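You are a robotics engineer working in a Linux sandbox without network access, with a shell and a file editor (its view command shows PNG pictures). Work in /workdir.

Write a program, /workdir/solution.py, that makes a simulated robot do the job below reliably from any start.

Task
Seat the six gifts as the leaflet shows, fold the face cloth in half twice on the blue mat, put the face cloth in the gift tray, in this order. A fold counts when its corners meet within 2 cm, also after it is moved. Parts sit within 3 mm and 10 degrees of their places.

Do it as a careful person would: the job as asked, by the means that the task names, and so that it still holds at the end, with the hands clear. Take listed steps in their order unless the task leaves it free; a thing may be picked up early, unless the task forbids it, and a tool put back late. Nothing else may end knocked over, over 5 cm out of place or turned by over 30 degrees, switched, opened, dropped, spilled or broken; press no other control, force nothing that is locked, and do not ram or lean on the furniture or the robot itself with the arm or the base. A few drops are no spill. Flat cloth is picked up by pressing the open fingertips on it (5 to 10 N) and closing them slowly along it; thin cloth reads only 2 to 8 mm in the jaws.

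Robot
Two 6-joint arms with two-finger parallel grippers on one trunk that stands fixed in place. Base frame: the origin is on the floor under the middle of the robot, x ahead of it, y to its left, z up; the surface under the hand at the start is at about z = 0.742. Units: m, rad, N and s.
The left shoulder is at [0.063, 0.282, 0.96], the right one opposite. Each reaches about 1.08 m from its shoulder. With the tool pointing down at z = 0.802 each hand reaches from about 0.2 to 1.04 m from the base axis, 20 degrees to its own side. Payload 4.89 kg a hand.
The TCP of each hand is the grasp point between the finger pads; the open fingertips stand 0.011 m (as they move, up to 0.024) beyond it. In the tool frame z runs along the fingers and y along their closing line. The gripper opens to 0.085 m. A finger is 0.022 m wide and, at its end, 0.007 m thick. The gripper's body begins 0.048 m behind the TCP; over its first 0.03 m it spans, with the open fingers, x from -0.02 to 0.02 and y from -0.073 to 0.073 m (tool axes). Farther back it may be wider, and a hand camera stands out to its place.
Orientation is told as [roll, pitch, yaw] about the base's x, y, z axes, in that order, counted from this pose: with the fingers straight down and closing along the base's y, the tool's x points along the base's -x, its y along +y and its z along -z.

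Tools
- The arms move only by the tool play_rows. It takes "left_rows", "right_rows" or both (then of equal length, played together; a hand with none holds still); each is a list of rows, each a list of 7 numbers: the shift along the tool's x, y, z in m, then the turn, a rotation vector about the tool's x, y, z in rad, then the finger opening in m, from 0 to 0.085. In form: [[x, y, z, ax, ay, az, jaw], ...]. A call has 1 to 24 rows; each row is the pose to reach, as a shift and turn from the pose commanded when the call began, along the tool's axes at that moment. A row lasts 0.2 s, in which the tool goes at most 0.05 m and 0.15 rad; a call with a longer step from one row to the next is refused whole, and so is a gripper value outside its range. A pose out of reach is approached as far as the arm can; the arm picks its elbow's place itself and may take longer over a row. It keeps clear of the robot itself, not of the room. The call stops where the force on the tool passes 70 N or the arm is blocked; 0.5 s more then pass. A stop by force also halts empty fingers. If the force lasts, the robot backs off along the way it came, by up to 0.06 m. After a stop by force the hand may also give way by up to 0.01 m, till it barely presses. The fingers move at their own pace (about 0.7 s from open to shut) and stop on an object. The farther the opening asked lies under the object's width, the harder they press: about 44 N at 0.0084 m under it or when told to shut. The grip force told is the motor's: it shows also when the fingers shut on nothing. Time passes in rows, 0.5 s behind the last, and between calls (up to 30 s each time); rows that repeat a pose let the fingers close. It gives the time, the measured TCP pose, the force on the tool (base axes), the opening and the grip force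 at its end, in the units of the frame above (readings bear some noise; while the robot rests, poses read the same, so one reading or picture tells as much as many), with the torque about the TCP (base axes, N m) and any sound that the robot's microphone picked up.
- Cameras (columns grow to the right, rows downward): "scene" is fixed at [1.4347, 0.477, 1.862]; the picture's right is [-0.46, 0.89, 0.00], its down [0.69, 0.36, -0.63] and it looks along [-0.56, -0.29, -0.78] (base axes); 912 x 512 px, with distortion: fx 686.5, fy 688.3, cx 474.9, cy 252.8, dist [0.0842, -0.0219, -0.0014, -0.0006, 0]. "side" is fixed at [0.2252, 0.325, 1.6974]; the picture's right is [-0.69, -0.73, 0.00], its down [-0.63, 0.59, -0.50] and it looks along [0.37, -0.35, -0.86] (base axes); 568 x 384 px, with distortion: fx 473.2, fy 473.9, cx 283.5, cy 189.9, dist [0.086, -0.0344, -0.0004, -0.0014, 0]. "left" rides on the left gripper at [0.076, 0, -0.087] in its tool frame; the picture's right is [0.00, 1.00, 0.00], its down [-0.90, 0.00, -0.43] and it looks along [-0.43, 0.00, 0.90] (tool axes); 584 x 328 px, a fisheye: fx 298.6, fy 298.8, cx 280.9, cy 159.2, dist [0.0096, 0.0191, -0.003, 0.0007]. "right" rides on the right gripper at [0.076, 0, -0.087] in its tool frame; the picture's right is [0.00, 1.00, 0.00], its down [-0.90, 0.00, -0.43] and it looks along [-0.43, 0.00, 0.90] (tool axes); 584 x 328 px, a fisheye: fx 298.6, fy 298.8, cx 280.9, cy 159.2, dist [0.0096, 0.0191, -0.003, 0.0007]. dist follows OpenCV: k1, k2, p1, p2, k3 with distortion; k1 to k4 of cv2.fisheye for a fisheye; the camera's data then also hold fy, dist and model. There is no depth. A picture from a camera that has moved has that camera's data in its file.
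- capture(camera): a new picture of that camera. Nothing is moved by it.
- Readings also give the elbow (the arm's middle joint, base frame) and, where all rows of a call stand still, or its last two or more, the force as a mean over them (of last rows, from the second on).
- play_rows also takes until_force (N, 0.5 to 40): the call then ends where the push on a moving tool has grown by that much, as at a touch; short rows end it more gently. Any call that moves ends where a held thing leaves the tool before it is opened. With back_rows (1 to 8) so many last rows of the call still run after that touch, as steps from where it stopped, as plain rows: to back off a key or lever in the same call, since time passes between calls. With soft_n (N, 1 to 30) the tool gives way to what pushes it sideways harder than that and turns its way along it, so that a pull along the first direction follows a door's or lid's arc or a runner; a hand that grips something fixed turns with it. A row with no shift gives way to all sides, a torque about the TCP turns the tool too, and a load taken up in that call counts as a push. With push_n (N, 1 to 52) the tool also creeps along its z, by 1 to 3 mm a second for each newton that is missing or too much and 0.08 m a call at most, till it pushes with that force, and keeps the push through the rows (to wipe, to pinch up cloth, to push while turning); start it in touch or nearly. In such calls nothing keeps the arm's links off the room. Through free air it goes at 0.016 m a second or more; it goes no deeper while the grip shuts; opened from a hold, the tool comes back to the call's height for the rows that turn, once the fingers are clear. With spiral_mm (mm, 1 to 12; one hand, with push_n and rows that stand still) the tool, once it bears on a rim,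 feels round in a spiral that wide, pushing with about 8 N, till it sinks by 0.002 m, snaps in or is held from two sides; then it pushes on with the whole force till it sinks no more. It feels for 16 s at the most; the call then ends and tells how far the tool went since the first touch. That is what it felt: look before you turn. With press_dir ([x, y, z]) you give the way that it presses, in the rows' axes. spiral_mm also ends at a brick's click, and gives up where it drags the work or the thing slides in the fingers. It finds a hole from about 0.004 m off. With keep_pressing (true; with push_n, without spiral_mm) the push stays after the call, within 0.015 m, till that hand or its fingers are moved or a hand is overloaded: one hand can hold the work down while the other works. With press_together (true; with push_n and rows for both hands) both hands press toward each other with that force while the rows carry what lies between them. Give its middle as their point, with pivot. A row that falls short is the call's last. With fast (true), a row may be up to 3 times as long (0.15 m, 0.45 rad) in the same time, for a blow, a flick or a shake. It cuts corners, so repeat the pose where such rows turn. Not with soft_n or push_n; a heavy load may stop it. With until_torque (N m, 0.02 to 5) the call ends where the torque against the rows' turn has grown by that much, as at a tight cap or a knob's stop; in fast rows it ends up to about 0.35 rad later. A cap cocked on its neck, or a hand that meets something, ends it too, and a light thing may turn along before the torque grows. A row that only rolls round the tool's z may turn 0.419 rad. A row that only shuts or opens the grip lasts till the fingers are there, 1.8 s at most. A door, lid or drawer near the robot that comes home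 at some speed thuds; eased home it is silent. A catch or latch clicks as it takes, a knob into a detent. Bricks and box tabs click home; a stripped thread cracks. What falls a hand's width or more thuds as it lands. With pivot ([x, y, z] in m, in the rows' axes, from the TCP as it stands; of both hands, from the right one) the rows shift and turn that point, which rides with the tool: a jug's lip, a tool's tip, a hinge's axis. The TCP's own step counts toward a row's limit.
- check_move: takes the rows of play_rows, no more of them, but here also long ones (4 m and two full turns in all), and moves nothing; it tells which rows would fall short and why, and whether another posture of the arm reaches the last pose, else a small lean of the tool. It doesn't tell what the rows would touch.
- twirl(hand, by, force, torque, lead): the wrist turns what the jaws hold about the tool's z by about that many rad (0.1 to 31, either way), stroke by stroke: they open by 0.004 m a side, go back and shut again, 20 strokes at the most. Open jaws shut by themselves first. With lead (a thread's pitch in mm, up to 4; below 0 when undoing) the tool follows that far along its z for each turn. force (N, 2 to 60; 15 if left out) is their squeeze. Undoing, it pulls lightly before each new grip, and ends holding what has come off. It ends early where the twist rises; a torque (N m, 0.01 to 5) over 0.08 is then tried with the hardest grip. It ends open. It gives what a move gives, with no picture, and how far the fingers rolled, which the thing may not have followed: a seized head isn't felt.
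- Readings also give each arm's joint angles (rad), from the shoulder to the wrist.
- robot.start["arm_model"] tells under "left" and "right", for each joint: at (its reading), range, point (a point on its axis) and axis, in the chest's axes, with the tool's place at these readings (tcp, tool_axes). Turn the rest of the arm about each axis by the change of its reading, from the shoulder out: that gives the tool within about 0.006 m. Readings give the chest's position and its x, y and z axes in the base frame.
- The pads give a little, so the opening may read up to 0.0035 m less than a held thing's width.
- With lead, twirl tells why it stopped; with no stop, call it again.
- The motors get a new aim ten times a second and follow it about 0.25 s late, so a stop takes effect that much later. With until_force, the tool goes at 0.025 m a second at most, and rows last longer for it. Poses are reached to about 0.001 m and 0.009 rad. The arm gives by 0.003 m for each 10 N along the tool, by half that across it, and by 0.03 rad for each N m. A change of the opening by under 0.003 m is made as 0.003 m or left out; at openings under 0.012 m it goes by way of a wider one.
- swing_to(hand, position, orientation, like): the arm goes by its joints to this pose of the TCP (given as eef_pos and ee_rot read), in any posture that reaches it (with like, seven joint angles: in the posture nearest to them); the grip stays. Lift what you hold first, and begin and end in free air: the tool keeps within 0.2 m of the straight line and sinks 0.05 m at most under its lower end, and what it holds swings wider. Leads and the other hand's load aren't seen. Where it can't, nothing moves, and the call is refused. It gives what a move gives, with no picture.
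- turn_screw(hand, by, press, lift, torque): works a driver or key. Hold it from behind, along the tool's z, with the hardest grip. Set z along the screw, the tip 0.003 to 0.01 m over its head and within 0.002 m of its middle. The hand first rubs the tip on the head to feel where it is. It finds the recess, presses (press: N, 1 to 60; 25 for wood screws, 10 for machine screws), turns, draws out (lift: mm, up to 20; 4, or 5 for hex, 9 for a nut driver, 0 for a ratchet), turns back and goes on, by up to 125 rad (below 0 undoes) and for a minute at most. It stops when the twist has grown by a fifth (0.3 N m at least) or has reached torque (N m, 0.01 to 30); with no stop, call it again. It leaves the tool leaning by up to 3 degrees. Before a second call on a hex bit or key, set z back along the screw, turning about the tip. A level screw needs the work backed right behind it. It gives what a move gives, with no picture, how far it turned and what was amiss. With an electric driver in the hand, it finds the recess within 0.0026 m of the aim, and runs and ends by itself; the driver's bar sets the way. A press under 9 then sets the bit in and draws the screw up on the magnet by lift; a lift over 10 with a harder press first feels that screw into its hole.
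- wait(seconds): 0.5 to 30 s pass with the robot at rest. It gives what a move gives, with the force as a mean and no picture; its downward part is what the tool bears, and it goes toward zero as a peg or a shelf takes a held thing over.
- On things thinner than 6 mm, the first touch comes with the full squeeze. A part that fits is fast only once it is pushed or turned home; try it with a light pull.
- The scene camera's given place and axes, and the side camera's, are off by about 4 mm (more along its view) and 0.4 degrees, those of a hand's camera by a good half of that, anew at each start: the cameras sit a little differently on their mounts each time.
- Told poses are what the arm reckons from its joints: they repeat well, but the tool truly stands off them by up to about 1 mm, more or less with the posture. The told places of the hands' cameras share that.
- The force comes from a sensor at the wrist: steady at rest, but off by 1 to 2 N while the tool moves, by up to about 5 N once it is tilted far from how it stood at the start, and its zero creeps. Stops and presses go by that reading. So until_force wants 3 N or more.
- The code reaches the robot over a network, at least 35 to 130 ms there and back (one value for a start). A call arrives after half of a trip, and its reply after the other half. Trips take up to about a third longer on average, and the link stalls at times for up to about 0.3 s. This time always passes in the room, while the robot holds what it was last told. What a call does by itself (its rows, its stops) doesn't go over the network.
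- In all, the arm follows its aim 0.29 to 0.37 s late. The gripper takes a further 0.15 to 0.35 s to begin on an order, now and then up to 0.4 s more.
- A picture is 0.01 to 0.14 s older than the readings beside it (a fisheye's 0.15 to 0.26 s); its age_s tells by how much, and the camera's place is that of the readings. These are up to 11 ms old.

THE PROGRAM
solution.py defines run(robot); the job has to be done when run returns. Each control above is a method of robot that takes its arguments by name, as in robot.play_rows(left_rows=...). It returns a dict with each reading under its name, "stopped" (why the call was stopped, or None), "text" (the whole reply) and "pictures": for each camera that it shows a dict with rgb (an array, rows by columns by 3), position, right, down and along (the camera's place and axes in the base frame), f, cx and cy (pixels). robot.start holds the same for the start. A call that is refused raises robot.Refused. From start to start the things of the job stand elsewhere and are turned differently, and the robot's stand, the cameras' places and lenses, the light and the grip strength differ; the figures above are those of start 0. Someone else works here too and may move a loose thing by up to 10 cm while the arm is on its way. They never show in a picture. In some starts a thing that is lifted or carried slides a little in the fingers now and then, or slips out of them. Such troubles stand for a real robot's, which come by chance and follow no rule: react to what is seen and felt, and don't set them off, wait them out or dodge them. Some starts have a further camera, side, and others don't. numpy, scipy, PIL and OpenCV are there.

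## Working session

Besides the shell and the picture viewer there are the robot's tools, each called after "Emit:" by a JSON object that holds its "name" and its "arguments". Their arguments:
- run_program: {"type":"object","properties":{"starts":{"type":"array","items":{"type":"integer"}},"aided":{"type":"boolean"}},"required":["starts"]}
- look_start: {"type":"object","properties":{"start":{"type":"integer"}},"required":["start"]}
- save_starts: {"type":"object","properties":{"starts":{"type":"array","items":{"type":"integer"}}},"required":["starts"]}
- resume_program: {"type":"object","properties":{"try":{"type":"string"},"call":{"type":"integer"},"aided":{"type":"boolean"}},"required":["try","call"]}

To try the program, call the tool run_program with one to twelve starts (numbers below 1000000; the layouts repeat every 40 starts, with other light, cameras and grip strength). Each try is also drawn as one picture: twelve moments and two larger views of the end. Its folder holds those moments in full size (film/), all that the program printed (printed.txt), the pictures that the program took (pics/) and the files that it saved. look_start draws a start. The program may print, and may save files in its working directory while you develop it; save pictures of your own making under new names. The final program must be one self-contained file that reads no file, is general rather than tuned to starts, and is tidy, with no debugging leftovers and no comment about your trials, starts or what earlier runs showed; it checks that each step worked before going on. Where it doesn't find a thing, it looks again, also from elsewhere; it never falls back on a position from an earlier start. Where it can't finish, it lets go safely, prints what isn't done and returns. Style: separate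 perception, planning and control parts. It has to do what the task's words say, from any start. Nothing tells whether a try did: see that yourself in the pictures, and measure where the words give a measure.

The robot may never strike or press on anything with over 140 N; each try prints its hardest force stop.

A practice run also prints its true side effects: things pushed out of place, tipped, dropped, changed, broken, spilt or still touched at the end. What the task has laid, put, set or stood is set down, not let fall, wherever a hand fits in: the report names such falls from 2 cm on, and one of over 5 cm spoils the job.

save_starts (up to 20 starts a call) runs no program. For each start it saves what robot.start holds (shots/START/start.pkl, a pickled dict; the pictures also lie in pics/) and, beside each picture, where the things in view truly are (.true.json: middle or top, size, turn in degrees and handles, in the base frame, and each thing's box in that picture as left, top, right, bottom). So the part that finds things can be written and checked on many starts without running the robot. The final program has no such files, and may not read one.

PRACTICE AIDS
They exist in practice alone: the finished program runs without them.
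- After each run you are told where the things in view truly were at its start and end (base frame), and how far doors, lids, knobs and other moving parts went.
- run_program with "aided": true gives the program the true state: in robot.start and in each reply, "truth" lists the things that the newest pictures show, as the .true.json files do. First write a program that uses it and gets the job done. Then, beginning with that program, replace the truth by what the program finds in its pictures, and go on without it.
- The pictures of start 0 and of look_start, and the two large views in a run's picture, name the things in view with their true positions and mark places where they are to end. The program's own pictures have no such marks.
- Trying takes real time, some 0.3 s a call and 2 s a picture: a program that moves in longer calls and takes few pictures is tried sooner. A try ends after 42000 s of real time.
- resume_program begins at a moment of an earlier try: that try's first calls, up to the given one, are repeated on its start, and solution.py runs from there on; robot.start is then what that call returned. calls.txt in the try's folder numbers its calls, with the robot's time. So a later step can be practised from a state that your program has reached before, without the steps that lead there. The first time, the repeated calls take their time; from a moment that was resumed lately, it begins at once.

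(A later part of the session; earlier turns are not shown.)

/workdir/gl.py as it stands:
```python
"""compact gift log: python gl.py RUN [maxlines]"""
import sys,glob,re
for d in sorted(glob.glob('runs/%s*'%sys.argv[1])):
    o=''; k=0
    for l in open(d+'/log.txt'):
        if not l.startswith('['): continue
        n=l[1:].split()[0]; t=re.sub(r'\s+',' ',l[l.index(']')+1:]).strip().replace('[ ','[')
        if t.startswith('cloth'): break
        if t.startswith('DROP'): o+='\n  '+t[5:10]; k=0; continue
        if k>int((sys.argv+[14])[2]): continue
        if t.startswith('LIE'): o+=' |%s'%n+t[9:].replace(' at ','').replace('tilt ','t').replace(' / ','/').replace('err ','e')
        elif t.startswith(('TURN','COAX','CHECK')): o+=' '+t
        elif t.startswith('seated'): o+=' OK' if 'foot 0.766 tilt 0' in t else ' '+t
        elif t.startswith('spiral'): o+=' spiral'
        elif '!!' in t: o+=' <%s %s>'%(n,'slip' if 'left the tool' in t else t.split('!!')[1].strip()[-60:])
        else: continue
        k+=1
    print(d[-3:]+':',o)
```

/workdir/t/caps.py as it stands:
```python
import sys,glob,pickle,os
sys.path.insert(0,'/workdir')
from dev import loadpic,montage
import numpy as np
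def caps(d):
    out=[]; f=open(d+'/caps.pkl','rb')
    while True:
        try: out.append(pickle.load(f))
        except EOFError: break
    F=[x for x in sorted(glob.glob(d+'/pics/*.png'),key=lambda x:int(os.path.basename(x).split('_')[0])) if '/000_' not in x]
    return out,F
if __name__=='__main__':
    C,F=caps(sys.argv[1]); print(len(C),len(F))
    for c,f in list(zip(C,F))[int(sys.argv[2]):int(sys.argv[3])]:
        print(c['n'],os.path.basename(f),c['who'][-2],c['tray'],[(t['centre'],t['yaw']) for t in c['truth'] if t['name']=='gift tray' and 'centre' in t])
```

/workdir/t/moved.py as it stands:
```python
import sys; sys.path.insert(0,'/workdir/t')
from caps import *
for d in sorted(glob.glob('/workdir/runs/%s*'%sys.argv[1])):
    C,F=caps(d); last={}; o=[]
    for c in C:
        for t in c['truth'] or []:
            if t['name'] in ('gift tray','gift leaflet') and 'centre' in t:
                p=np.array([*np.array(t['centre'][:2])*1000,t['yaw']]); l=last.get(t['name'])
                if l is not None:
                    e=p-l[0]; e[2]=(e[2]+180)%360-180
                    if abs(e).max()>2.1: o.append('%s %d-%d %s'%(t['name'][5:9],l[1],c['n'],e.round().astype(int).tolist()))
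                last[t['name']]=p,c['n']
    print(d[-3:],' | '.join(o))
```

```bash
cd /workdir; python cl.py 060; python gl.py 060; python t/moved.py 060
```

```text
426:  .22p .24p .46pp .87gg 1.u4
  [175] sl 0.15 0.0ss .53 F1m[22 20] n F1m[0 3] n F1m[7 8] F1s[-2 65] <223 its corners lie 53 mm apart> .55pp .61pp .06 <265 the face cloth has moved> .47pg .52pp .40pg 1.u12ss .75 <348 the face cloth has moved> 1.u22 <359 the face cloth has moved> 1.u22ss 1.u4
  [382] sl 0.15 0.0ss .53 F1m[19 15] n F1m[10 5] F1s[8 -7] n F1s[11 -3] g11s .27 n
    [446] F2 u [0 11 11 2] v [0 -4 0 -4] z [3 5 13 24] S11.2 g12s .26 n
    [471] END u [0 8 8 -5] v [0 2 9 12] z [7 10 18 27] S16.2 g14
  DONE 0.27 0.779 margin -7
   real 2210
427:  .25p .60pp 1.u5
  [146] sl 0.0 0.0ss .53 F1m[12 8] n F1m[11 5] F1s[10 -6] n F1s[9 -7] g10s .27 n
    [215] F2 u [0 8 8 -8] v [0 -4 -7 -7] z [7 13 18 22] S16.3 n
    [225] F2 u [0 13 13 0] v [0 -6 -9 -10] z [6 13 18 23] S15.8 g16s .24 n
    [249] END u [0 11 8 -2] v [0 1 6 4] z [7 12 18 25] S13.2 top err [0 1] outer err [-12 -3]  g14
  DONE 0.25 0.781 margin -16
   real 921
428:  .25p .56pp .72gg 1.u24ss 1.u9
  [176] sl 0.0 0.0ss .53 F1m[16 -2] F1s[8 -13] n F1s[9 -7] g17s .28 n
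    [233] F2 u [0 7 15 1] v [0 -7 -6 -6] z [5 8 13 22] S16.8 g17s .27 n
    [258] END u [0 7 11 -6] v [0 -2 3 9] z [7 12 17 23] S17.3 <263 the left arm has no free way> <266 a move was refused: row 1 steps farther than a r> <268 a hand fell short right(row 1: the arm can't tak> <269 stopped in row 16 (right hand): the arm was bloc> <271 a hand fell short right(row 10: the arm can't ta> <273 a hand fell short right(row 1: the arm can't tak> <275 a hand fell short right(row 1: the arm can't tak> <275 the right arm has no free way> <276 a move was refused: row 1 steps farther than a r> <278 a move was refused: row 1 steps farther than a r> <279 a hand fell short right(row 1: the arm would mee> <280 the left arm has no free way> g18
  DONE 0.26 0.782 margin -10
   real 1110
429:  .27p .46pp .44pp .56pp 1.u12ss 1.u7
  [188] sl 0.0 0.0ss .54 F1m[11 2] F1s[14 1] g15s .28 n
    [236] F2 u [0 13 15 3] v [0 0 3 -1] z [3 6 11 24] S15.3 g18s .26 n
    [262] END u [0 16 15 0] v [0 -1 3 1] z [7 8 14 26] S15.7 g13
  DONE 0.27 0.776 margin -9
   real 1226
434:  .25p .58pp .69pg 1.u13ss 1.u5
  [191] sl 0.0 0.0ss .54 F1m[19 11] n F1m[13 6] F1s[11 -2] g14s .27 n
    [247] F2 u [0 11 18 3] v [0 -2 -2 -4] z [3 10 18 24] S18.2 g18s .26 n
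    [275] END u [0 13 16 0] v [0 -2 3 4] z [7 9 14 25] S16.5 g16
  DONE 0.27 0.781 margin -14
   real 1229
435:  .29 <117 a hand fell short right(row 1: the arm would mee> <118 a move was refused: row 1 steps farther than a r> <119 a move was refused: row 1 steps farther than a r> <119 the right arm is in the way> .29 <124 a hand fell short right(row 1: the arm would mee> <125 a move was refused: row 1 steps farther than a r> <126 a move was refused: row 1 steps farther than a r> <126 the right arm is in the way> .29 <131 a hand fell short right(row 1: the arm would mee> <132 a move was refused: row 1 steps farther than a r> <133 a move was refused: row 1 steps farther than a r> <133 the right arm is in the way> .29 <138 a hand fell short right(row 1: the arm would mee> <139 a move was refused: row 1 steps farther than a r> <140 a move was refused: row 1 steps farther than a r> <140 the right arm is in the way> .29 <145 a hand fell short right(row 1: the arm would mee> <146 a move was refused: row 1 steps farther than a r> <147 a move was refused: row 1 steps farther than a r> <147 the right arm is in the way> .29 <152 a hand fell short right(row 1: the arm would mee> <153 a move was refused: row 1 steps farther than a r> <154 a move was refused: row 1 steps farther than a r> <154 the right arm is in the way> .29 <159 a hand fell short right(row 1: the arm would mee> <160 a move was refused: row 1 steps farther than a r> <161 a move was refused: row 1 steps farther than a r> <161 the right arm is in the way> .29 <166 a hand fell short right(row 1: the arm would mee> <167 a move was refused: row 1 steps farther than a r> <168 a move was refused: row 1 steps farther than a r> <168 the right arm is in the way> .29 <173 a hand fell short right(row 1: the arm would mee> <174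 a move was refused: row 1 steps farther than a r> <175 a move was refused: row 1 steps farther than a r> <175 the right arm is in the way> .29 <180 a hand fell short right(row 1: the arm would mee> <181 a move was refused: row 1 steps farther than a r> <182 a move was refused: row 1 steps farther than a r> <182 the right arm is in the way> .29 <187 a hand fell short right(row 1: the arm would mee> <188 a move was refused: row 1 steps farther than a r> <189 a move was refused: row 1 steps farther than a r> <189 the right arm is in the way> .29 <194 a hand fell short right(row 1: the arm would mee> <195 a move was refused: row 1 steps farther than a r> <196 a move was refused: row 1 steps farther than a r> <196 the right arm is in the way> .29 <201 a hand fell short right(row 1: the arm would mee> <202 a move was refused: row 1 steps farther than a r> <203 a move was refused: row 1 steps farther than a r> <203 the right arm is in the way> .29 <208 a hand fell short right(row 1: the arm would mee> <209 a move was refused: row 1 steps farther than a r> <210 a move was refused: row 1 steps farther than a r> <210 the right arm is in the way> .29 <215 a hand fell short right(row 1: the arm would mee> <216 a move was refused: row 1 steps farther than a r> <217 a move was refused: row 1 steps farther than a r> <217 the right arm is in the way> .29 <222 a hand fell short right(row 1: the arm would mee> <223 a move was refused: row 1 steps farther than a r> <224 a move was refused: row 1 steps farther than a r> <224 the right arm is in the way> .29 <229 a hand fell short right(row 1: the arm would mee> <230 a move was refused: row 1 steps farther than a r> <231 a move was refused: row 1 steps farther than a r> <231 the right arm is in the way> .29 <236 a hand fell short right(row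 1: the arm would mee> <237 a move was refused: row 1 steps farther than a r> <238 a move was refused: row 1 steps farther than a r> <238 the right arm is in the way> .29 <243 a hand fell short right(row 1: the arm would mee> <244 a move was refused: row 1 steps farther than a r> <245 a move was refused: row 1 steps farther than a r> <245 the right arm is in the way> .29 <250 a hand fell short right(row 1: the arm would mee> <251 a move was refused: row 1 steps farther than a r> <252 a move was refused: row 1 steps farther than a r> <252 the right arm is in the way> <254 it could not be spread out> .29 <259 a hand fell short right(row 1: the arm would mee> <260 a move was refused: row 1 steps farther than a r> <261 a move was refused: row 1 steps farther than a r> <261 the right arm is in the way> .29 <266 a hand fell short right(row 1: the arm would mee> <267 a move was refused: row 1 steps farther than a r> <268 a move was refused: row 1 steps farther than a r> <268 the right arm is in the way> .29 <273 a hand fell short right(row 1: the arm would mee> <274 a move was refused: row 1 steps farther than a r> <275 a move was refused: row 1 steps farther than a r> <275 the right arm is in the way> .29 <280 a hand fell short right(row 1: the arm would mee> <281 a move was refused: row 1 steps farther than a r> <282 a move was refused: row 1 steps farther than a r> <282 the right arm is in the way> .29 <287 a hand fell short right(row 1: the arm would mee> <288 a move was refused: row 1 steps farther than a r> <289 a move was refused: row 1 steps farther than a r> <289 the right arm is in the way> .29 <294 a hand fell short right(row 1: the arm would mee> <295 a move was refused: row 1 steps farther than a r> <296 a move was refused: row 1 steps farther than a r> <296 the right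 arm is in the way> .29 <301 a hand fell short right(row 1: the arm would mee> <302 a move was refused: row 1 steps farther than a r> <303 a move was refused: row 1 steps farther than a r> <303 the right arm is in the way> .29 <308 a hand fell short right(row 1: the arm would mee> <309 a move was refused: row 1 steps farther than a r> <310 a move was refused: row 1 steps farther than a r> <310 the right arm is in the way> .29 <315 a hand fell short right(row 1: the arm would mee> <316 a move was refused: row 1 steps farther than a r> <317 a move was refused: row 1 steps farther than a r> <317 the right arm is in the way> .29 <322 a hand fell short right(row 1: the arm would mee> <323 a move was refused: row 1 steps farther than a r> <324 a move was refused: row 1 steps farther than a r> <324 the right arm is in the way> .29 <329 a hand fell short right(row 1: the arm would mee> <330 a move was refused: row 1 steps farther than a r> <331 a move was refused: row 1 steps farther than a r> <331 the right arm is in the way> .29 <336 a hand fell short right(row 1: the arm would mee> <337 a move was refused: row 1 steps farther than a r> <338 a move was refused: row 1 steps farther than a r> <338 the right arm is in the way> .29 <343 a hand fell short right(row 1: the arm would mee> <344 a move was refused: row 1 steps farther than a r> <345 a move was refused: row 1 steps farther than a r> <345 the right arm is in the way> .29 <350 a hand fell short right(row 1: the arm would mee> <351 a move was refused: row 1 steps farther than a r> <352 a move was refused: row 1 steps farther than a r> <352 the right arm is in the way> .29 <357 a hand fell short right(row 1: the arm would mee> <358 a move was refused: row 1 steps farther than a r> <359 a move was refused: row 1 steps farther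 than a r> <359 the right arm is in the way> .29 <364 a hand fell short right(row 1: the arm would mee> <365 a move was refused: row 1 steps farther than a r> <366 a move was refused: row 1 steps farther than a r> <366 the right arm is in the way> .29 <371 a hand fell short right(row 1: the arm would mee> <372 a move was refused: row 1 steps farther than a r> <373 a move was refused: row 1 steps farther than a r> <373 the right arm is in the way> .29 <378 a hand fell short right(row 1: the arm would mee> <379 a move was refused: row 1 steps farther than a r> <380 a move was refused: row 1 steps farther than a r> <380 the right arm is in the way> .29 <385 a hand fell short right(row 1: the arm would mee> <386 a move was refused: row 1 steps farther than a r> <387 a move was refused: row 1 steps farther than a r> <387 the right arm is in the way> .29 <392 a hand fell short right(row 1: the arm would mee> <393 a move was refused: row 1 steps farther than a r> <394 a move was refused: row 1 steps farther than a r> <394 the right arm is in the way> <396 it could not be spread out> .29 <401 a hand fell short right(row 1: the arm would mee> <402 a move was refused: row 1 steps farther than a r> <403 a move was refused: row 1 steps farther than a r> <403 the right arm is in the way> .29 <408 a hand fell short right(row 1: the arm would mee> <409 a move was refused: row 1 steps farther than a r> <410 a move was refused: row 1 steps farther than a r> <410 the right arm is in the way> .29 <415 a hand fell short right(row 1: the arm would mee> <416 a move was refused: row 1 steps farther than a r> <417 a move was refused: row 1 steps farther than a r> <417 the right arm is in the way> .29 <422 a hand fell short right(row 1: the arm would mee> <423 a move was refused: row 1 steps farther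 than a r> <424 a move was refused: row 1 steps farther than a r> <424 the right arm is in the way> .29 <429 a hand fell short right(row 1: the arm would mee> <430 a move was refused: row 1 steps farther than a r> <431 a move was refused: row 1 steps farther than a r> <431 the right arm is in the way> .29 <436 a hand fell short right(row 1: the arm would mee> <437 a move was refused: row 1 steps farther than a r> <438 a move was refused: row 1 steps farther than a r> <438 the right arm is in the way> .29 <443 a hand fell short right(row 1: the arm would mee> <444 a move was refused: row 1 steps farther than a r> <445 a move was refused: row 1 steps farther than a r> <445 the right arm is in the way> .29 <450 a hand fell short right(row 1: the arm would mee> <451 a move was refused: row 1 steps farther than a r> <452 a move was refused: row 1 steps farther than a r> <452 the right arm is in the way> .29 <457 a hand fell short right(row 1: the arm would mee> <458 a move was refused: row 1 steps farther than a r> <459 a move was refused: row 1 steps farther than a r> <459 the right arm is in the way> .29 <464 a hand fell short right(row 1: the arm would mee> <465 a move was refused: row 1 steps farther than a r> <466 a move was refused: row 1 steps farther than a r> <466 the right arm is in the way> .29 <471 a hand fell short right(row 1: the arm would mee> <472 a move was refused: row 1 steps farther than a r> <473 a move was refused: row 1 steps farther than a r> <473 the right arm is in the way> .29 <478 a hand fell short right(row 1: the arm would mee> <479 a move was refused: row 1 steps farther than a r> <480 a move was refused: row 1 steps farther than a r> <480 the right arm is in the way> .29 <485 a hand fell short right(row 1: the arm would mee> <486 a move was refused: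 row 1 steps farther than a r> <487 a move was refused: row 1 steps farther than a r> <487 the right arm is in the way> .29 <492 a hand fell short right(row 1: the arm would mee> <493 a move was refused: row 1 steps farther than a r> <494 a move was refused: row 1 steps farther than a r> <494 the right arm is in the way> .29 <499 a hand fell short right(row 1: the arm would mee> <500 a move was refused: row 1 steps farther than a r> <501 a move was refused: row 1 steps farther than a r> <501 the right arm is in the way> .29 <506 a hand fell short right(row 1: the arm would mee> <507 a move was refused: row 1 steps farther than a r> <508 a move was refused: row 1 steps farther than a r> <508 the right arm is in the way> .29 <513 a hand fell short right(row 1: the arm would mee> <514 a move was refused: row 1 steps farther than a r> <515 a move was refused: row 1 steps farther than a r> <515 the right arm is in the way> .29 <520 a hand fell short right(row 1: the arm would mee> <521 a move was refused: row 1 steps farther than a r> <522 a move was refused: row 1 steps farther than a r> <522 the right arm is in the way> .29 <527 a hand fell short right(row 1: the arm would mee> <528 a move was refused: row 1 steps farther than a r> <529 a move was refused: row 1 steps farther than a r> <529 the right arm is in the way> .29 <534 a hand fell short right(row 1: the arm would mee> <535 a move was refused: row 1 steps farther than a r> <536 a move was refused: row 1 steps farther than a r> <536 the right arm is in the way> <538 it could not be spread out> .29 <543 a hand fell short right(row 1: the arm would mee> <544 a move was refused: row 1 steps farther than a r> <545 a move was refused: row 1 steps farther than a r> <545 the right arm is in the way> .29 <550 a hand fell short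 right(row 1: the arm would mee> <551 a move was refused: row 1 steps < truncated 18362 characters >her than a r> <1183 the right arm is in the way> .29 <1188 a hand fell short right(row 1: the arm would mee> <1189 a move was refused: row 1 steps farther than a r> <1190 a move was refused: row 1 steps farther than a r> <1190 the right arm is in the way> .29 <1195 a hand fell short right(row 1: the arm would mee> <1196 a move was refused: row 1 steps farther than a r> <1197 a move was refused: row 1 steps farther than a r> <1197 the right arm is in the way> .29 <1202 a hand fell short right(row 1: the arm would mee> <1203 a move was refused: row 1 steps farther than a r> <1204 a move was refused: row 1 steps farther than a r> <1204 the right arm is in the way> .29 <1209 a hand fell short right(row 1: the arm would mee> <1210 a move was refused: row 1 steps farther than a r> <1211 a move was refused: row 1 steps farther than a r> <1211 the right arm is in the way> .29 <1216 a hand fell short right(row 1: the arm would mee> <1217 a move was refused: row 1 steps farther than a r> <1218 a move was refused: row 1 steps farther than a r> <1218 the right arm is in the way> .29 <1223 a hand fell short right(row 1: the arm would mee> <1224 a move was refused: row 1 steps farther than a r> <1225 a move was refused: row 1 steps farther than a r> <1225 the right arm is in the way> .29 <1230 a hand fell short right(row 1: the arm would mee> <1231 a move was refused: row 1 steps farther than a r> <1232 a move was refused: row 1 steps farther than a r> <1232 the right arm is in the way> .29 <1237 a hand fell short right(row 1: the arm would mee> <1238 a move was refused: row 1 steps farther than a r> <1239 a move was refused: row 1 steps farther than a r> <1239 the right arm is in the way>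 .29 <1244 a hand fell short right(row 1: the arm would mee> <1245 a move was refused: row 1 steps farther than a r> <1246 a move was refused: row 1 steps farther than a r> <1246 the right arm is in the way> <1248 it could not be spread out> .29 <1253 a hand fell short right(row 1: the arm would mee> <1254 a move was refused: row 1 steps farther than a r> <1255 a move was refused: row 1 steps farther than a r> <1255 the right arm is in the way> .29 <1260 a hand fell short right(row 1: the arm would mee> <1261 a move was refused: row 1 steps farther than a r> <1262 a move was refused: row 1 steps farther than a r> <1262 the right arm is in the way> .29 <1267 a hand fell short right(row 1: the arm would mee> <1268 a move was refused: row 1 steps farther than a r> <1269 a move was refused: row 1 steps farther than a r> <1269 the right arm is in the way> .29 <1274 a hand fell short right(row 1: the arm would mee> <1275 a move was refused: row 1 steps farther than a r> <1276 a move was refused: row 1 steps farther than a r> <1276 the right arm is in the way> .29 <1281 a hand fell short right(row 1: the arm would mee> <1282 a move was refused: row 1 steps farther than a r> <1283 a move was refused: row 1 steps farther than a r> <1283 the right arm is in the way> .29 <1288 a hand fell short right(row 1: the arm would mee> <1289 a move was refused: row 1 steps farther than a r> <1290 a move was refused: row 1 steps farther than a r> <1290 the right arm is in the way> .29 <1295 a hand fell short right(row 1: the arm would mee> <1296 a move was refused: row 1 steps farther than a r> <1297 a move was refused: row 1 steps farther than a r> <1297 the right arm is in the way> .29 <1302 a hand fell short right(row 1: the arm would mee> <1303 a move was refused: row 1 steps farther than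 a r> <1304 a move was refused: row 1 steps farther than a r> <1304 the right arm is in the way> .29 <1309 a hand fell short right(row 1: the arm would mee> <1310 a move was refused: row 1 steps farther than a r> <1311 a move was refused: row 1 steps farther than a r> <1311 the right arm is in the way> .29 <1316 a hand fell short right(row 1: the arm would mee> <1317 a move was refused: row 1 steps farther than a r> <1318 a move was refused: row 1 steps farther than a r> <1318 the right arm is in the way> .29 <1323 a hand fell short right(row 1: the arm would mee> <1324 a move was refused: row 1 steps farther than a r> <1325 a move was refused: row 1 steps farther than a r> <1325 the right arm is in the way> .29 <1330 a hand fell short right(row 1: the arm would mee> <1331 a move was refused: row 1 steps farther than a r> <1332 a move was refused: row 1 steps farther than a r> <1332 the right arm is in the way> .29 <1337 a hand fell short right(row 1: the arm would mee> <1338 a move was refused: row 1 steps farther than a r> <1339 a move was refused: row 1 steps farther than a r> <1339 the right arm is in the way> .29 <1344 a hand fell short right(row 1: the arm would mee> <1345 a move was refused: row 1 steps farther than a r> <1346 a move was refused: row 1 steps farther than a r> <1346 the right arm is in the way> .29 <1351 a hand fell short right(row 1: the arm would mee> <1352 a move was refused: row 1 steps farther than a r> <1353 a move was refused: row 1 steps farther than a r> <1353 the right arm is in the way> .29 <1358 a hand fell short right(row 1: the arm would mee> <1359 a move was refused: row 1 steps farther than a r> <1360 a move was refused: row 1 steps farther than a r> <1360 the right arm is in the way> .29 <1365 a hand fell short right(row 1: the arm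 would mee> <1366 a move was refused: row 1 steps farther than a r> <1367 a move was refused: row 1 steps farther than a r> <1367 the right arm is in the way> .29 <1372 a hand fell short right(row 1: the arm would mee> <1373 a move was refused: row 1 steps farther than a r> <1374 a move was refused: row 1 steps farther than a r> <1374 the right arm is in the way> .29 <1379 a hand fell short right(row 1: the arm would mee> <1380 a move was refused: row 1 steps farther than a r> <1381 a move was refused: row 1 steps farther than a r> <1381 the right arm is in the way> .29 <1386 a hand fell short right(row 1: the arm would mee> <1387 a move was refused: row 1 steps farther than a r> <1388 a move was refused: row 1 steps farther than a r> <1388 the right arm is in the way> <1390 it could not be spread out> .29 <1395 a hand fell short right(row 1: the arm would mee> <1396 a move was refused: row 1 steps farther than a r> <1397 a move was refused: row 1 steps farther than a r> <1397 the right arm is in the way> .29 <1402 a hand fell short right(row 1: the arm would mee> <1403 a move was refused: row 1 steps farther than a r> <1404 a move was refused: row 1 steps farther than a r> <1404 the right arm is in the way> .29 <1409 a hand fell short right(row 1: the arm would mee> <1410 a move was refused: row 1 steps farther than a r> <1411 a move was refused: row 1 steps farther than a r> <1411 the right arm is in the way> .29 <1416 a hand fell short right(row 1: the arm would mee> <1417 a move was refused: row 1 steps farther than a r> <1418 a move was refused: row 1 steps farther than a r> <1418 the right arm is in the way> .29 <1423 a hand fell short right(row 1: the arm would mee> <1424 a move was refused: row 1 steps farther than a r> <1425 a move was refused: row 1 steps farther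 than a r> <1425 the right arm is in the way> .29 <1430 a hand fell short right(row 1: the arm would mee> <1431 a move was refused: row 1 steps farther than a r> <1432 a move was refused: row 1 steps farther than a r> <1432 the right arm is in the way> .29 <1437 a hand fell short right(row 1: the arm would mee> <1438 a move was refused: row 1 steps farther than a r> <1439 a move was refused: row 1 steps farther than a r> <1439 the right arm is in the way> .29 <1444 a hand fell short right(row 1: the arm would mee> <1445 a move was refused: row 1 steps farther than a r> <1446 a move was refused: row 1 steps farther than a r> <1446 the right arm is in the way> .29 <1451 a hand fell short right(row 1: the arm would mee> <1452 a move was refused: row 1 steps farther than a r> <1453 a move was refused: row 1 steps farther than a r> <1453 the right arm is in the way> .29 <1458 a hand fell short right(row 1: the arm would mee> <1459 a move was refused: row 1 steps farther than a r> <1460 a move was refused: row 1 steps farther than a r> <1460 the right arm is in the way> .29 <1465 a hand fell short right(row 1: the arm would mee> <1466 a move was refused: row 1 steps farther than a r> <1467 a move was refused: row 1 steps farther than a r> <1467 the right arm is in the way> .29 <1472 a hand fell short right(row 1: the arm would mee> <1473 a move was refused: row 1 steps farther than a r> <1474 a move was refused: row 1 steps farther than a r> <1474 the right arm is in the way> .29 <1479 a hand fell short right(row 1: the arm would mee> <1480 a move was refused: row 1 steps farther than a r> <1481 a move was refused: row 1 steps farther than a r> <1481 the right arm is in the way> .29 <1486 a hand fell short right(row 1: the arm would mee> <1487 a move was refused: row 1 steps farther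 than a r> <1488 a move was refused: row 1 steps farther than a r> <1488 the right arm is in the way> .29 <1493 a hand fell short right(row 1: the arm would mee> <1494 a move was refused: row 1 steps farther than a r> <1495 a move was refused: row 1 steps farther than a r> <1495 the right arm is in the way> .29 <1500 a hand fell short right(row 1: the arm would mee> <1501 a move was refused: row 1 steps farther than a r> <1502 a move was refused: row 1 steps farther than a r> <1502 the right arm is in the way> .29 <1507 a hand fell short right(row 1: the arm would mee> <1508 a move was refused: row 1 steps farther than a r> <1509 a move was refused: row 1 steps farther than a r> <1509 the right arm is in the way> .29 <1514 a hand fell short right(row 1: the arm would mee> <1515 a move was refused: row 1 steps farther than a r> <1516 a move was refused: row 1 steps farther than a r> <1516 the right arm is in the way> .29 <1521 a hand fell short right(row 1: the arm would mee> <1522 a move was refused: row 1 steps farther than a r> <1523 a move was refused: row 1 steps farther than a r> <1523 the right arm is in the way> .29 <1528 a hand fell short right(row 1: the arm would mee> <1529 a move was refused: row 1 steps farther than a r> <1530 a move was refused: row 1 steps farther than a r> <1530 the right arm is in the way> <1532 it could not be spread out> real 1712
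436:  .29p .53pp .58pp .45pg 1.u12ss 1.u21ss 1.u4
  [295] sl 0.0 0.0ss .54 F1m[13 3] F1s[11 -7] n F1s[10 3] g10s .28 n
    [354] F2 u [0 11 12 -3] v [0 8 4 2] z [3 12 16 21] S16.0 g16s .27 n
    [380] END u [0 15 16 -2] v [0 1 3 7] z [7 12 18 24] S17.7 g17
  DONE 0.27 0.782 margin -13
   real 1470
437:  .25p .42pg .44 <243 the fingers did not get the face cloth [(0.0, 22> .45pg .91gg 1.u5
  [289] sl 0.0 0.0ss .54 F1m[14 8] F1s[14 2] g16s .28 n
    [337] F2 u [0 13 14 -1] v [0 2 4 0] z [3 8 15 21] S15.8 g18s .25 n
    [363] END u [0 6 7 -6] v [0 12 16 11] z [7 10 16 24] S17.3 g10
  DONE 0.26 0.79 margin -9
   real 1485
438:  .31p .50pp .43pp .99u19ss 1.u5
  [181] sl 0.0 0.0ss .53 F1m[13 2] F1s[10 -9] n F1s[12 -8] g17s .28 n
    [238] F2 u [0 12 18 3] v [0 -4 -8 -9] z [3 13 16 24] S19.4 <238 its corners lie 19 mm apart> .29p .45p .49p .51pg .48pp .49pg .55pg .97u21ss 1.u6
  [380] sl 0.0 0.0ss .54 F1m[14 8] F1s[12 -5] g13s .28 n
    [428] F2 u [0 12 12 -2] v [0 -2 -3 -6] z [4 11 16 22] S14.0 g14s .26 n
    [456] END u [0 11 12 -4] v [0 0 -2 2] z [7 13 19 25] S16.6 g17
  DONE 0.26 0.78 margin -14
   real 2415
439:  .26p .52 <136 the fingers did not get the face cloth [(0.0064,> .49 <150 the fingers did not get the face cloth [(0.0075,> .43pp .41pp 1.u28ss 1.u8
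  [208] sl 0.0 0.0ss .53 F1m[16 12] n F1m[11 4] F1s[6 -3] g9s .27 n
    [263] F2 u [0 5 8 -11] v [0 0 -5 -4] z [3 11 16 23] S18.4 n
    [273] F2 u [0 12 15 -1] v [0 -3 -9 -6] z [3 11 14 23] S17.8 g18s .24 n
    [299] END u [0 21 24 9] v [0 -8 -11 -8] z [14 14 17 30] S26.9 top err [2 2] outer err [2 -10]  <302 its corners lie 29 mm apart> .28p .32p .51p .44pg .97u12ss 1.u20ss 1.u4
  [397] sl 0.0 0.0ss .54 F1m[9 5] F1s[11 0] g11s .27 n
    [446] F2 u [0 10 11 -1] v [0 -1 2 1] z [3 8 14 23] S12.2 g13s .23 <462 a fold went wrong> .25p <476 slip> .33 <490 the fingers did not get the face cloth [(0.0, 18> .32p .56pg .92gg .99u18ss .95u21ss 1.u15ss 1.u5
  [596] sl 0.0 0.0ss .53 F1m[9 5] F1s[11 -2] g13s .28 n
    [647] F2 u [0 11 11 -5] v [0 -2 1 -1] z [4 10 16 22] S16.1 g17s .25 n
    [673] END u [0 11 10 -4] v [0 -2 2 1] z [7 14 20 26] S15.0 g14
  DONE 0.26 0.779 margin -13
   real 3499
462:  .24p .44p .35g .54pp .49p .49p .33p .38g .40pp .83gg 1.u10ss 1.u6
  [276] sl 1.2 0.6ss .54 F1m[16 12] n F1m[13 4] F1s[14 -3] g15s .27 n
    [334] F2 u [0 12 14 -1] v [0 -4 -2 -4] z [4 8 13 25] S15.0 g18s .26 n
    [360] END u [0 6 9 -9] v [0 3 7 6] z [8 15 20 30] S18.0 <362 its corners lie 18 mm apart> .28p .30p .51pg .98u16ss 1.u6
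  [428] sl 0.75 0.6ss .54 F1m[15 11] F1s[14 1] g15s .27 n
    [475] F2 u [0 15 16 0] v [0 1 0 -5] z [3 8 14 27] S17.0 <475 its corners lie 18 mm apart> .30p .56pp .51p .52p .48g .59g .45g .45g .42g .45g .45g .51pp .94u25ss .96u29ss 1.u9ss 1.u6
  [700] sl 0.9 0.6ss .55 F1m[15 8] F1s[12 1] g14s .27 n
    [746] F2 u [0 11 10 -2] v [0 1 0 -5] z [4 9 14 26] S14.6 g16s .26 n
    [772] END u [0 12 12 0] v [0 1 1 -5] z [7 10 16 27] S13.4 g14
  DONE 0.27 0.774 margin -4
   real 4315
485:  .25p .60p .52g .40pg .75gg 1.u7
  [188] sl 0.15 0.15ss .53 F1m[8 -6] F1s[7 -5] n F1s[9 -2] g14s .27 n
    [244] F2 u [0 8 9 -8] v [0 1 -1 1] z [3 10 15 22] S17.5 n
    [254] F2 u [0 11 11 -5] v [0 -2 -5 -3] z [4 10 15 22] S16.1 g17s .25 n
    [279] END u [0 1 6 -6] v [0 10 5 7] z [7 13 16 23] S12.0 g13
  DONE 0.25 0.783 margin -10
   real 1194
426:  OK OK OK OK OK OK CHECK 6 []
427:  OK OK OK spiral OK spiral OK OK CHECK 6 []
428:  OK OK OK OK OK OK CHECK 6 []
429:  OK OK OK spiral OK OK OK CHECK 6 []
434:  spiral OK OK OK OK spiral OK OK CHECK 6 []
435:  spiral OK spiral OK spiral OK OK spiral OK OK CHECK 6 []
436:  spiral OK <31 m bottle is not in the fingers [(0.0853, 0.0), (0.022, 0.0)]> |51 0.10[-21 -148] 54 t15/0 e282 |72 0.78[-286 -62] 11 t0/0 e1 <79 slip> |93 0.10[-36 -144] 47 t18/0 e258 |113 0.76[-279 -65] 11 t0/0 e1 OK OK OK OK OK CHECK 6 []
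437:  OK OK <46 slip> |69 0.28[-10 -53] 54 t82/90 e128 |90 0.81[-122 -3] 17 t90/90 e0 TURN r w34+20 p-30>60 r0 up1 <100 m would meet the robot's body; short by 0.004 m and 0.0 rad)> <102 m would meet the robot's body; short by 0.005 m and 0.0 rad)> |116 0.28[-13 -88] 45 t115/0 e135 |137 0.81[61 -197] 15 t0/0 e1 spiral OK spiral OK OK
438:  OK OK OK OK spiral OK OK CHECK 6 []
439:  OK OK OK spiral OK spiral OK OK CHECK 6 []
462:  OK OK OK OK spiral OK OK CHECK 6 []
485:  OK OK OK spiral OK OK OK CHECK 6 []
426 
427 tray 71-78 [-5, -1, -2]
428 
429 
434 tray 26-33 [-4, 2, -1] | tray 95-102 [-5, 1, -1]
435 tray 35-42 [1, -3, -1] | tray 51-58 [-5, 4, -3] | tray 82-89 [3, 1, -2]
436 
437 tray 147-154 [0, 6, -2] | tray 163-170 [-1, -4, -3] | tray 193-200 [-6, -1, 0]
438 tray 87-94 [-5, -5, -3]
439 tray 71-78 [-7, -2, 0]
462 
485 
```

```bash
cd /workdir && ls && wc -l src/* && sed -n 100,130p runs/060_start435/calls.txt | cut -c1-400
```

```text
build.py
cl.py
cv.py
cz.py
dev.py
ed.py
exp
gl.py
k.sh
lg.sh
montage.py
pics
pv.py
res.py
runs
shots
sol.py
sol_old.py
solution.py
sq.py
src
src_old2
src_old3
src_old4
src_old5
src_old6
src_old7
start0
t
v
    75 src/00_head.py
    90 src/10_geometry.py
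   405 src/20_see.py
   138 src/22_see_lie.py
   197 src/25_see_cloth.py
   451 src/40_plan.py
   424 src/45_plan_cloth.py
   634 src/60_control.py
   222 src/65_control_cloth.py
    21 src/90_run.py
  2657 total
100 277.4 s play_rows
101 278.9 s play_rows
102 280.9 s play_rows
103 281.2 s capture
104 283.0 s play_rows
105 283.3 s capture
106 287.1 s play_rows
107 287.5 s capture
108 291.8 s play_rows
109 295.8 s play_rows
110 296.1 s capture
111 299.0 s play_rows
112 299.3 s capture
113 304.8 s play_rows
114 305.1 s capture
115 313.2 s play_rows
116 313.6 s capture
117 314.6 s play_rows
118 315.6 s play_rows
119 316.6 s play_rows
120 317.8 s play_rows
121 318.9 s play_rows
122 319.8 s play_rows
123 320.2 s capture
124 321.3 s play_rows
125 322.2 s play_rows
126 323.2 s play_rows
127 324.4 s play_rows
128 325.5 s play_rows
129 326.4 s play_rows
130 326.8 s capture
```

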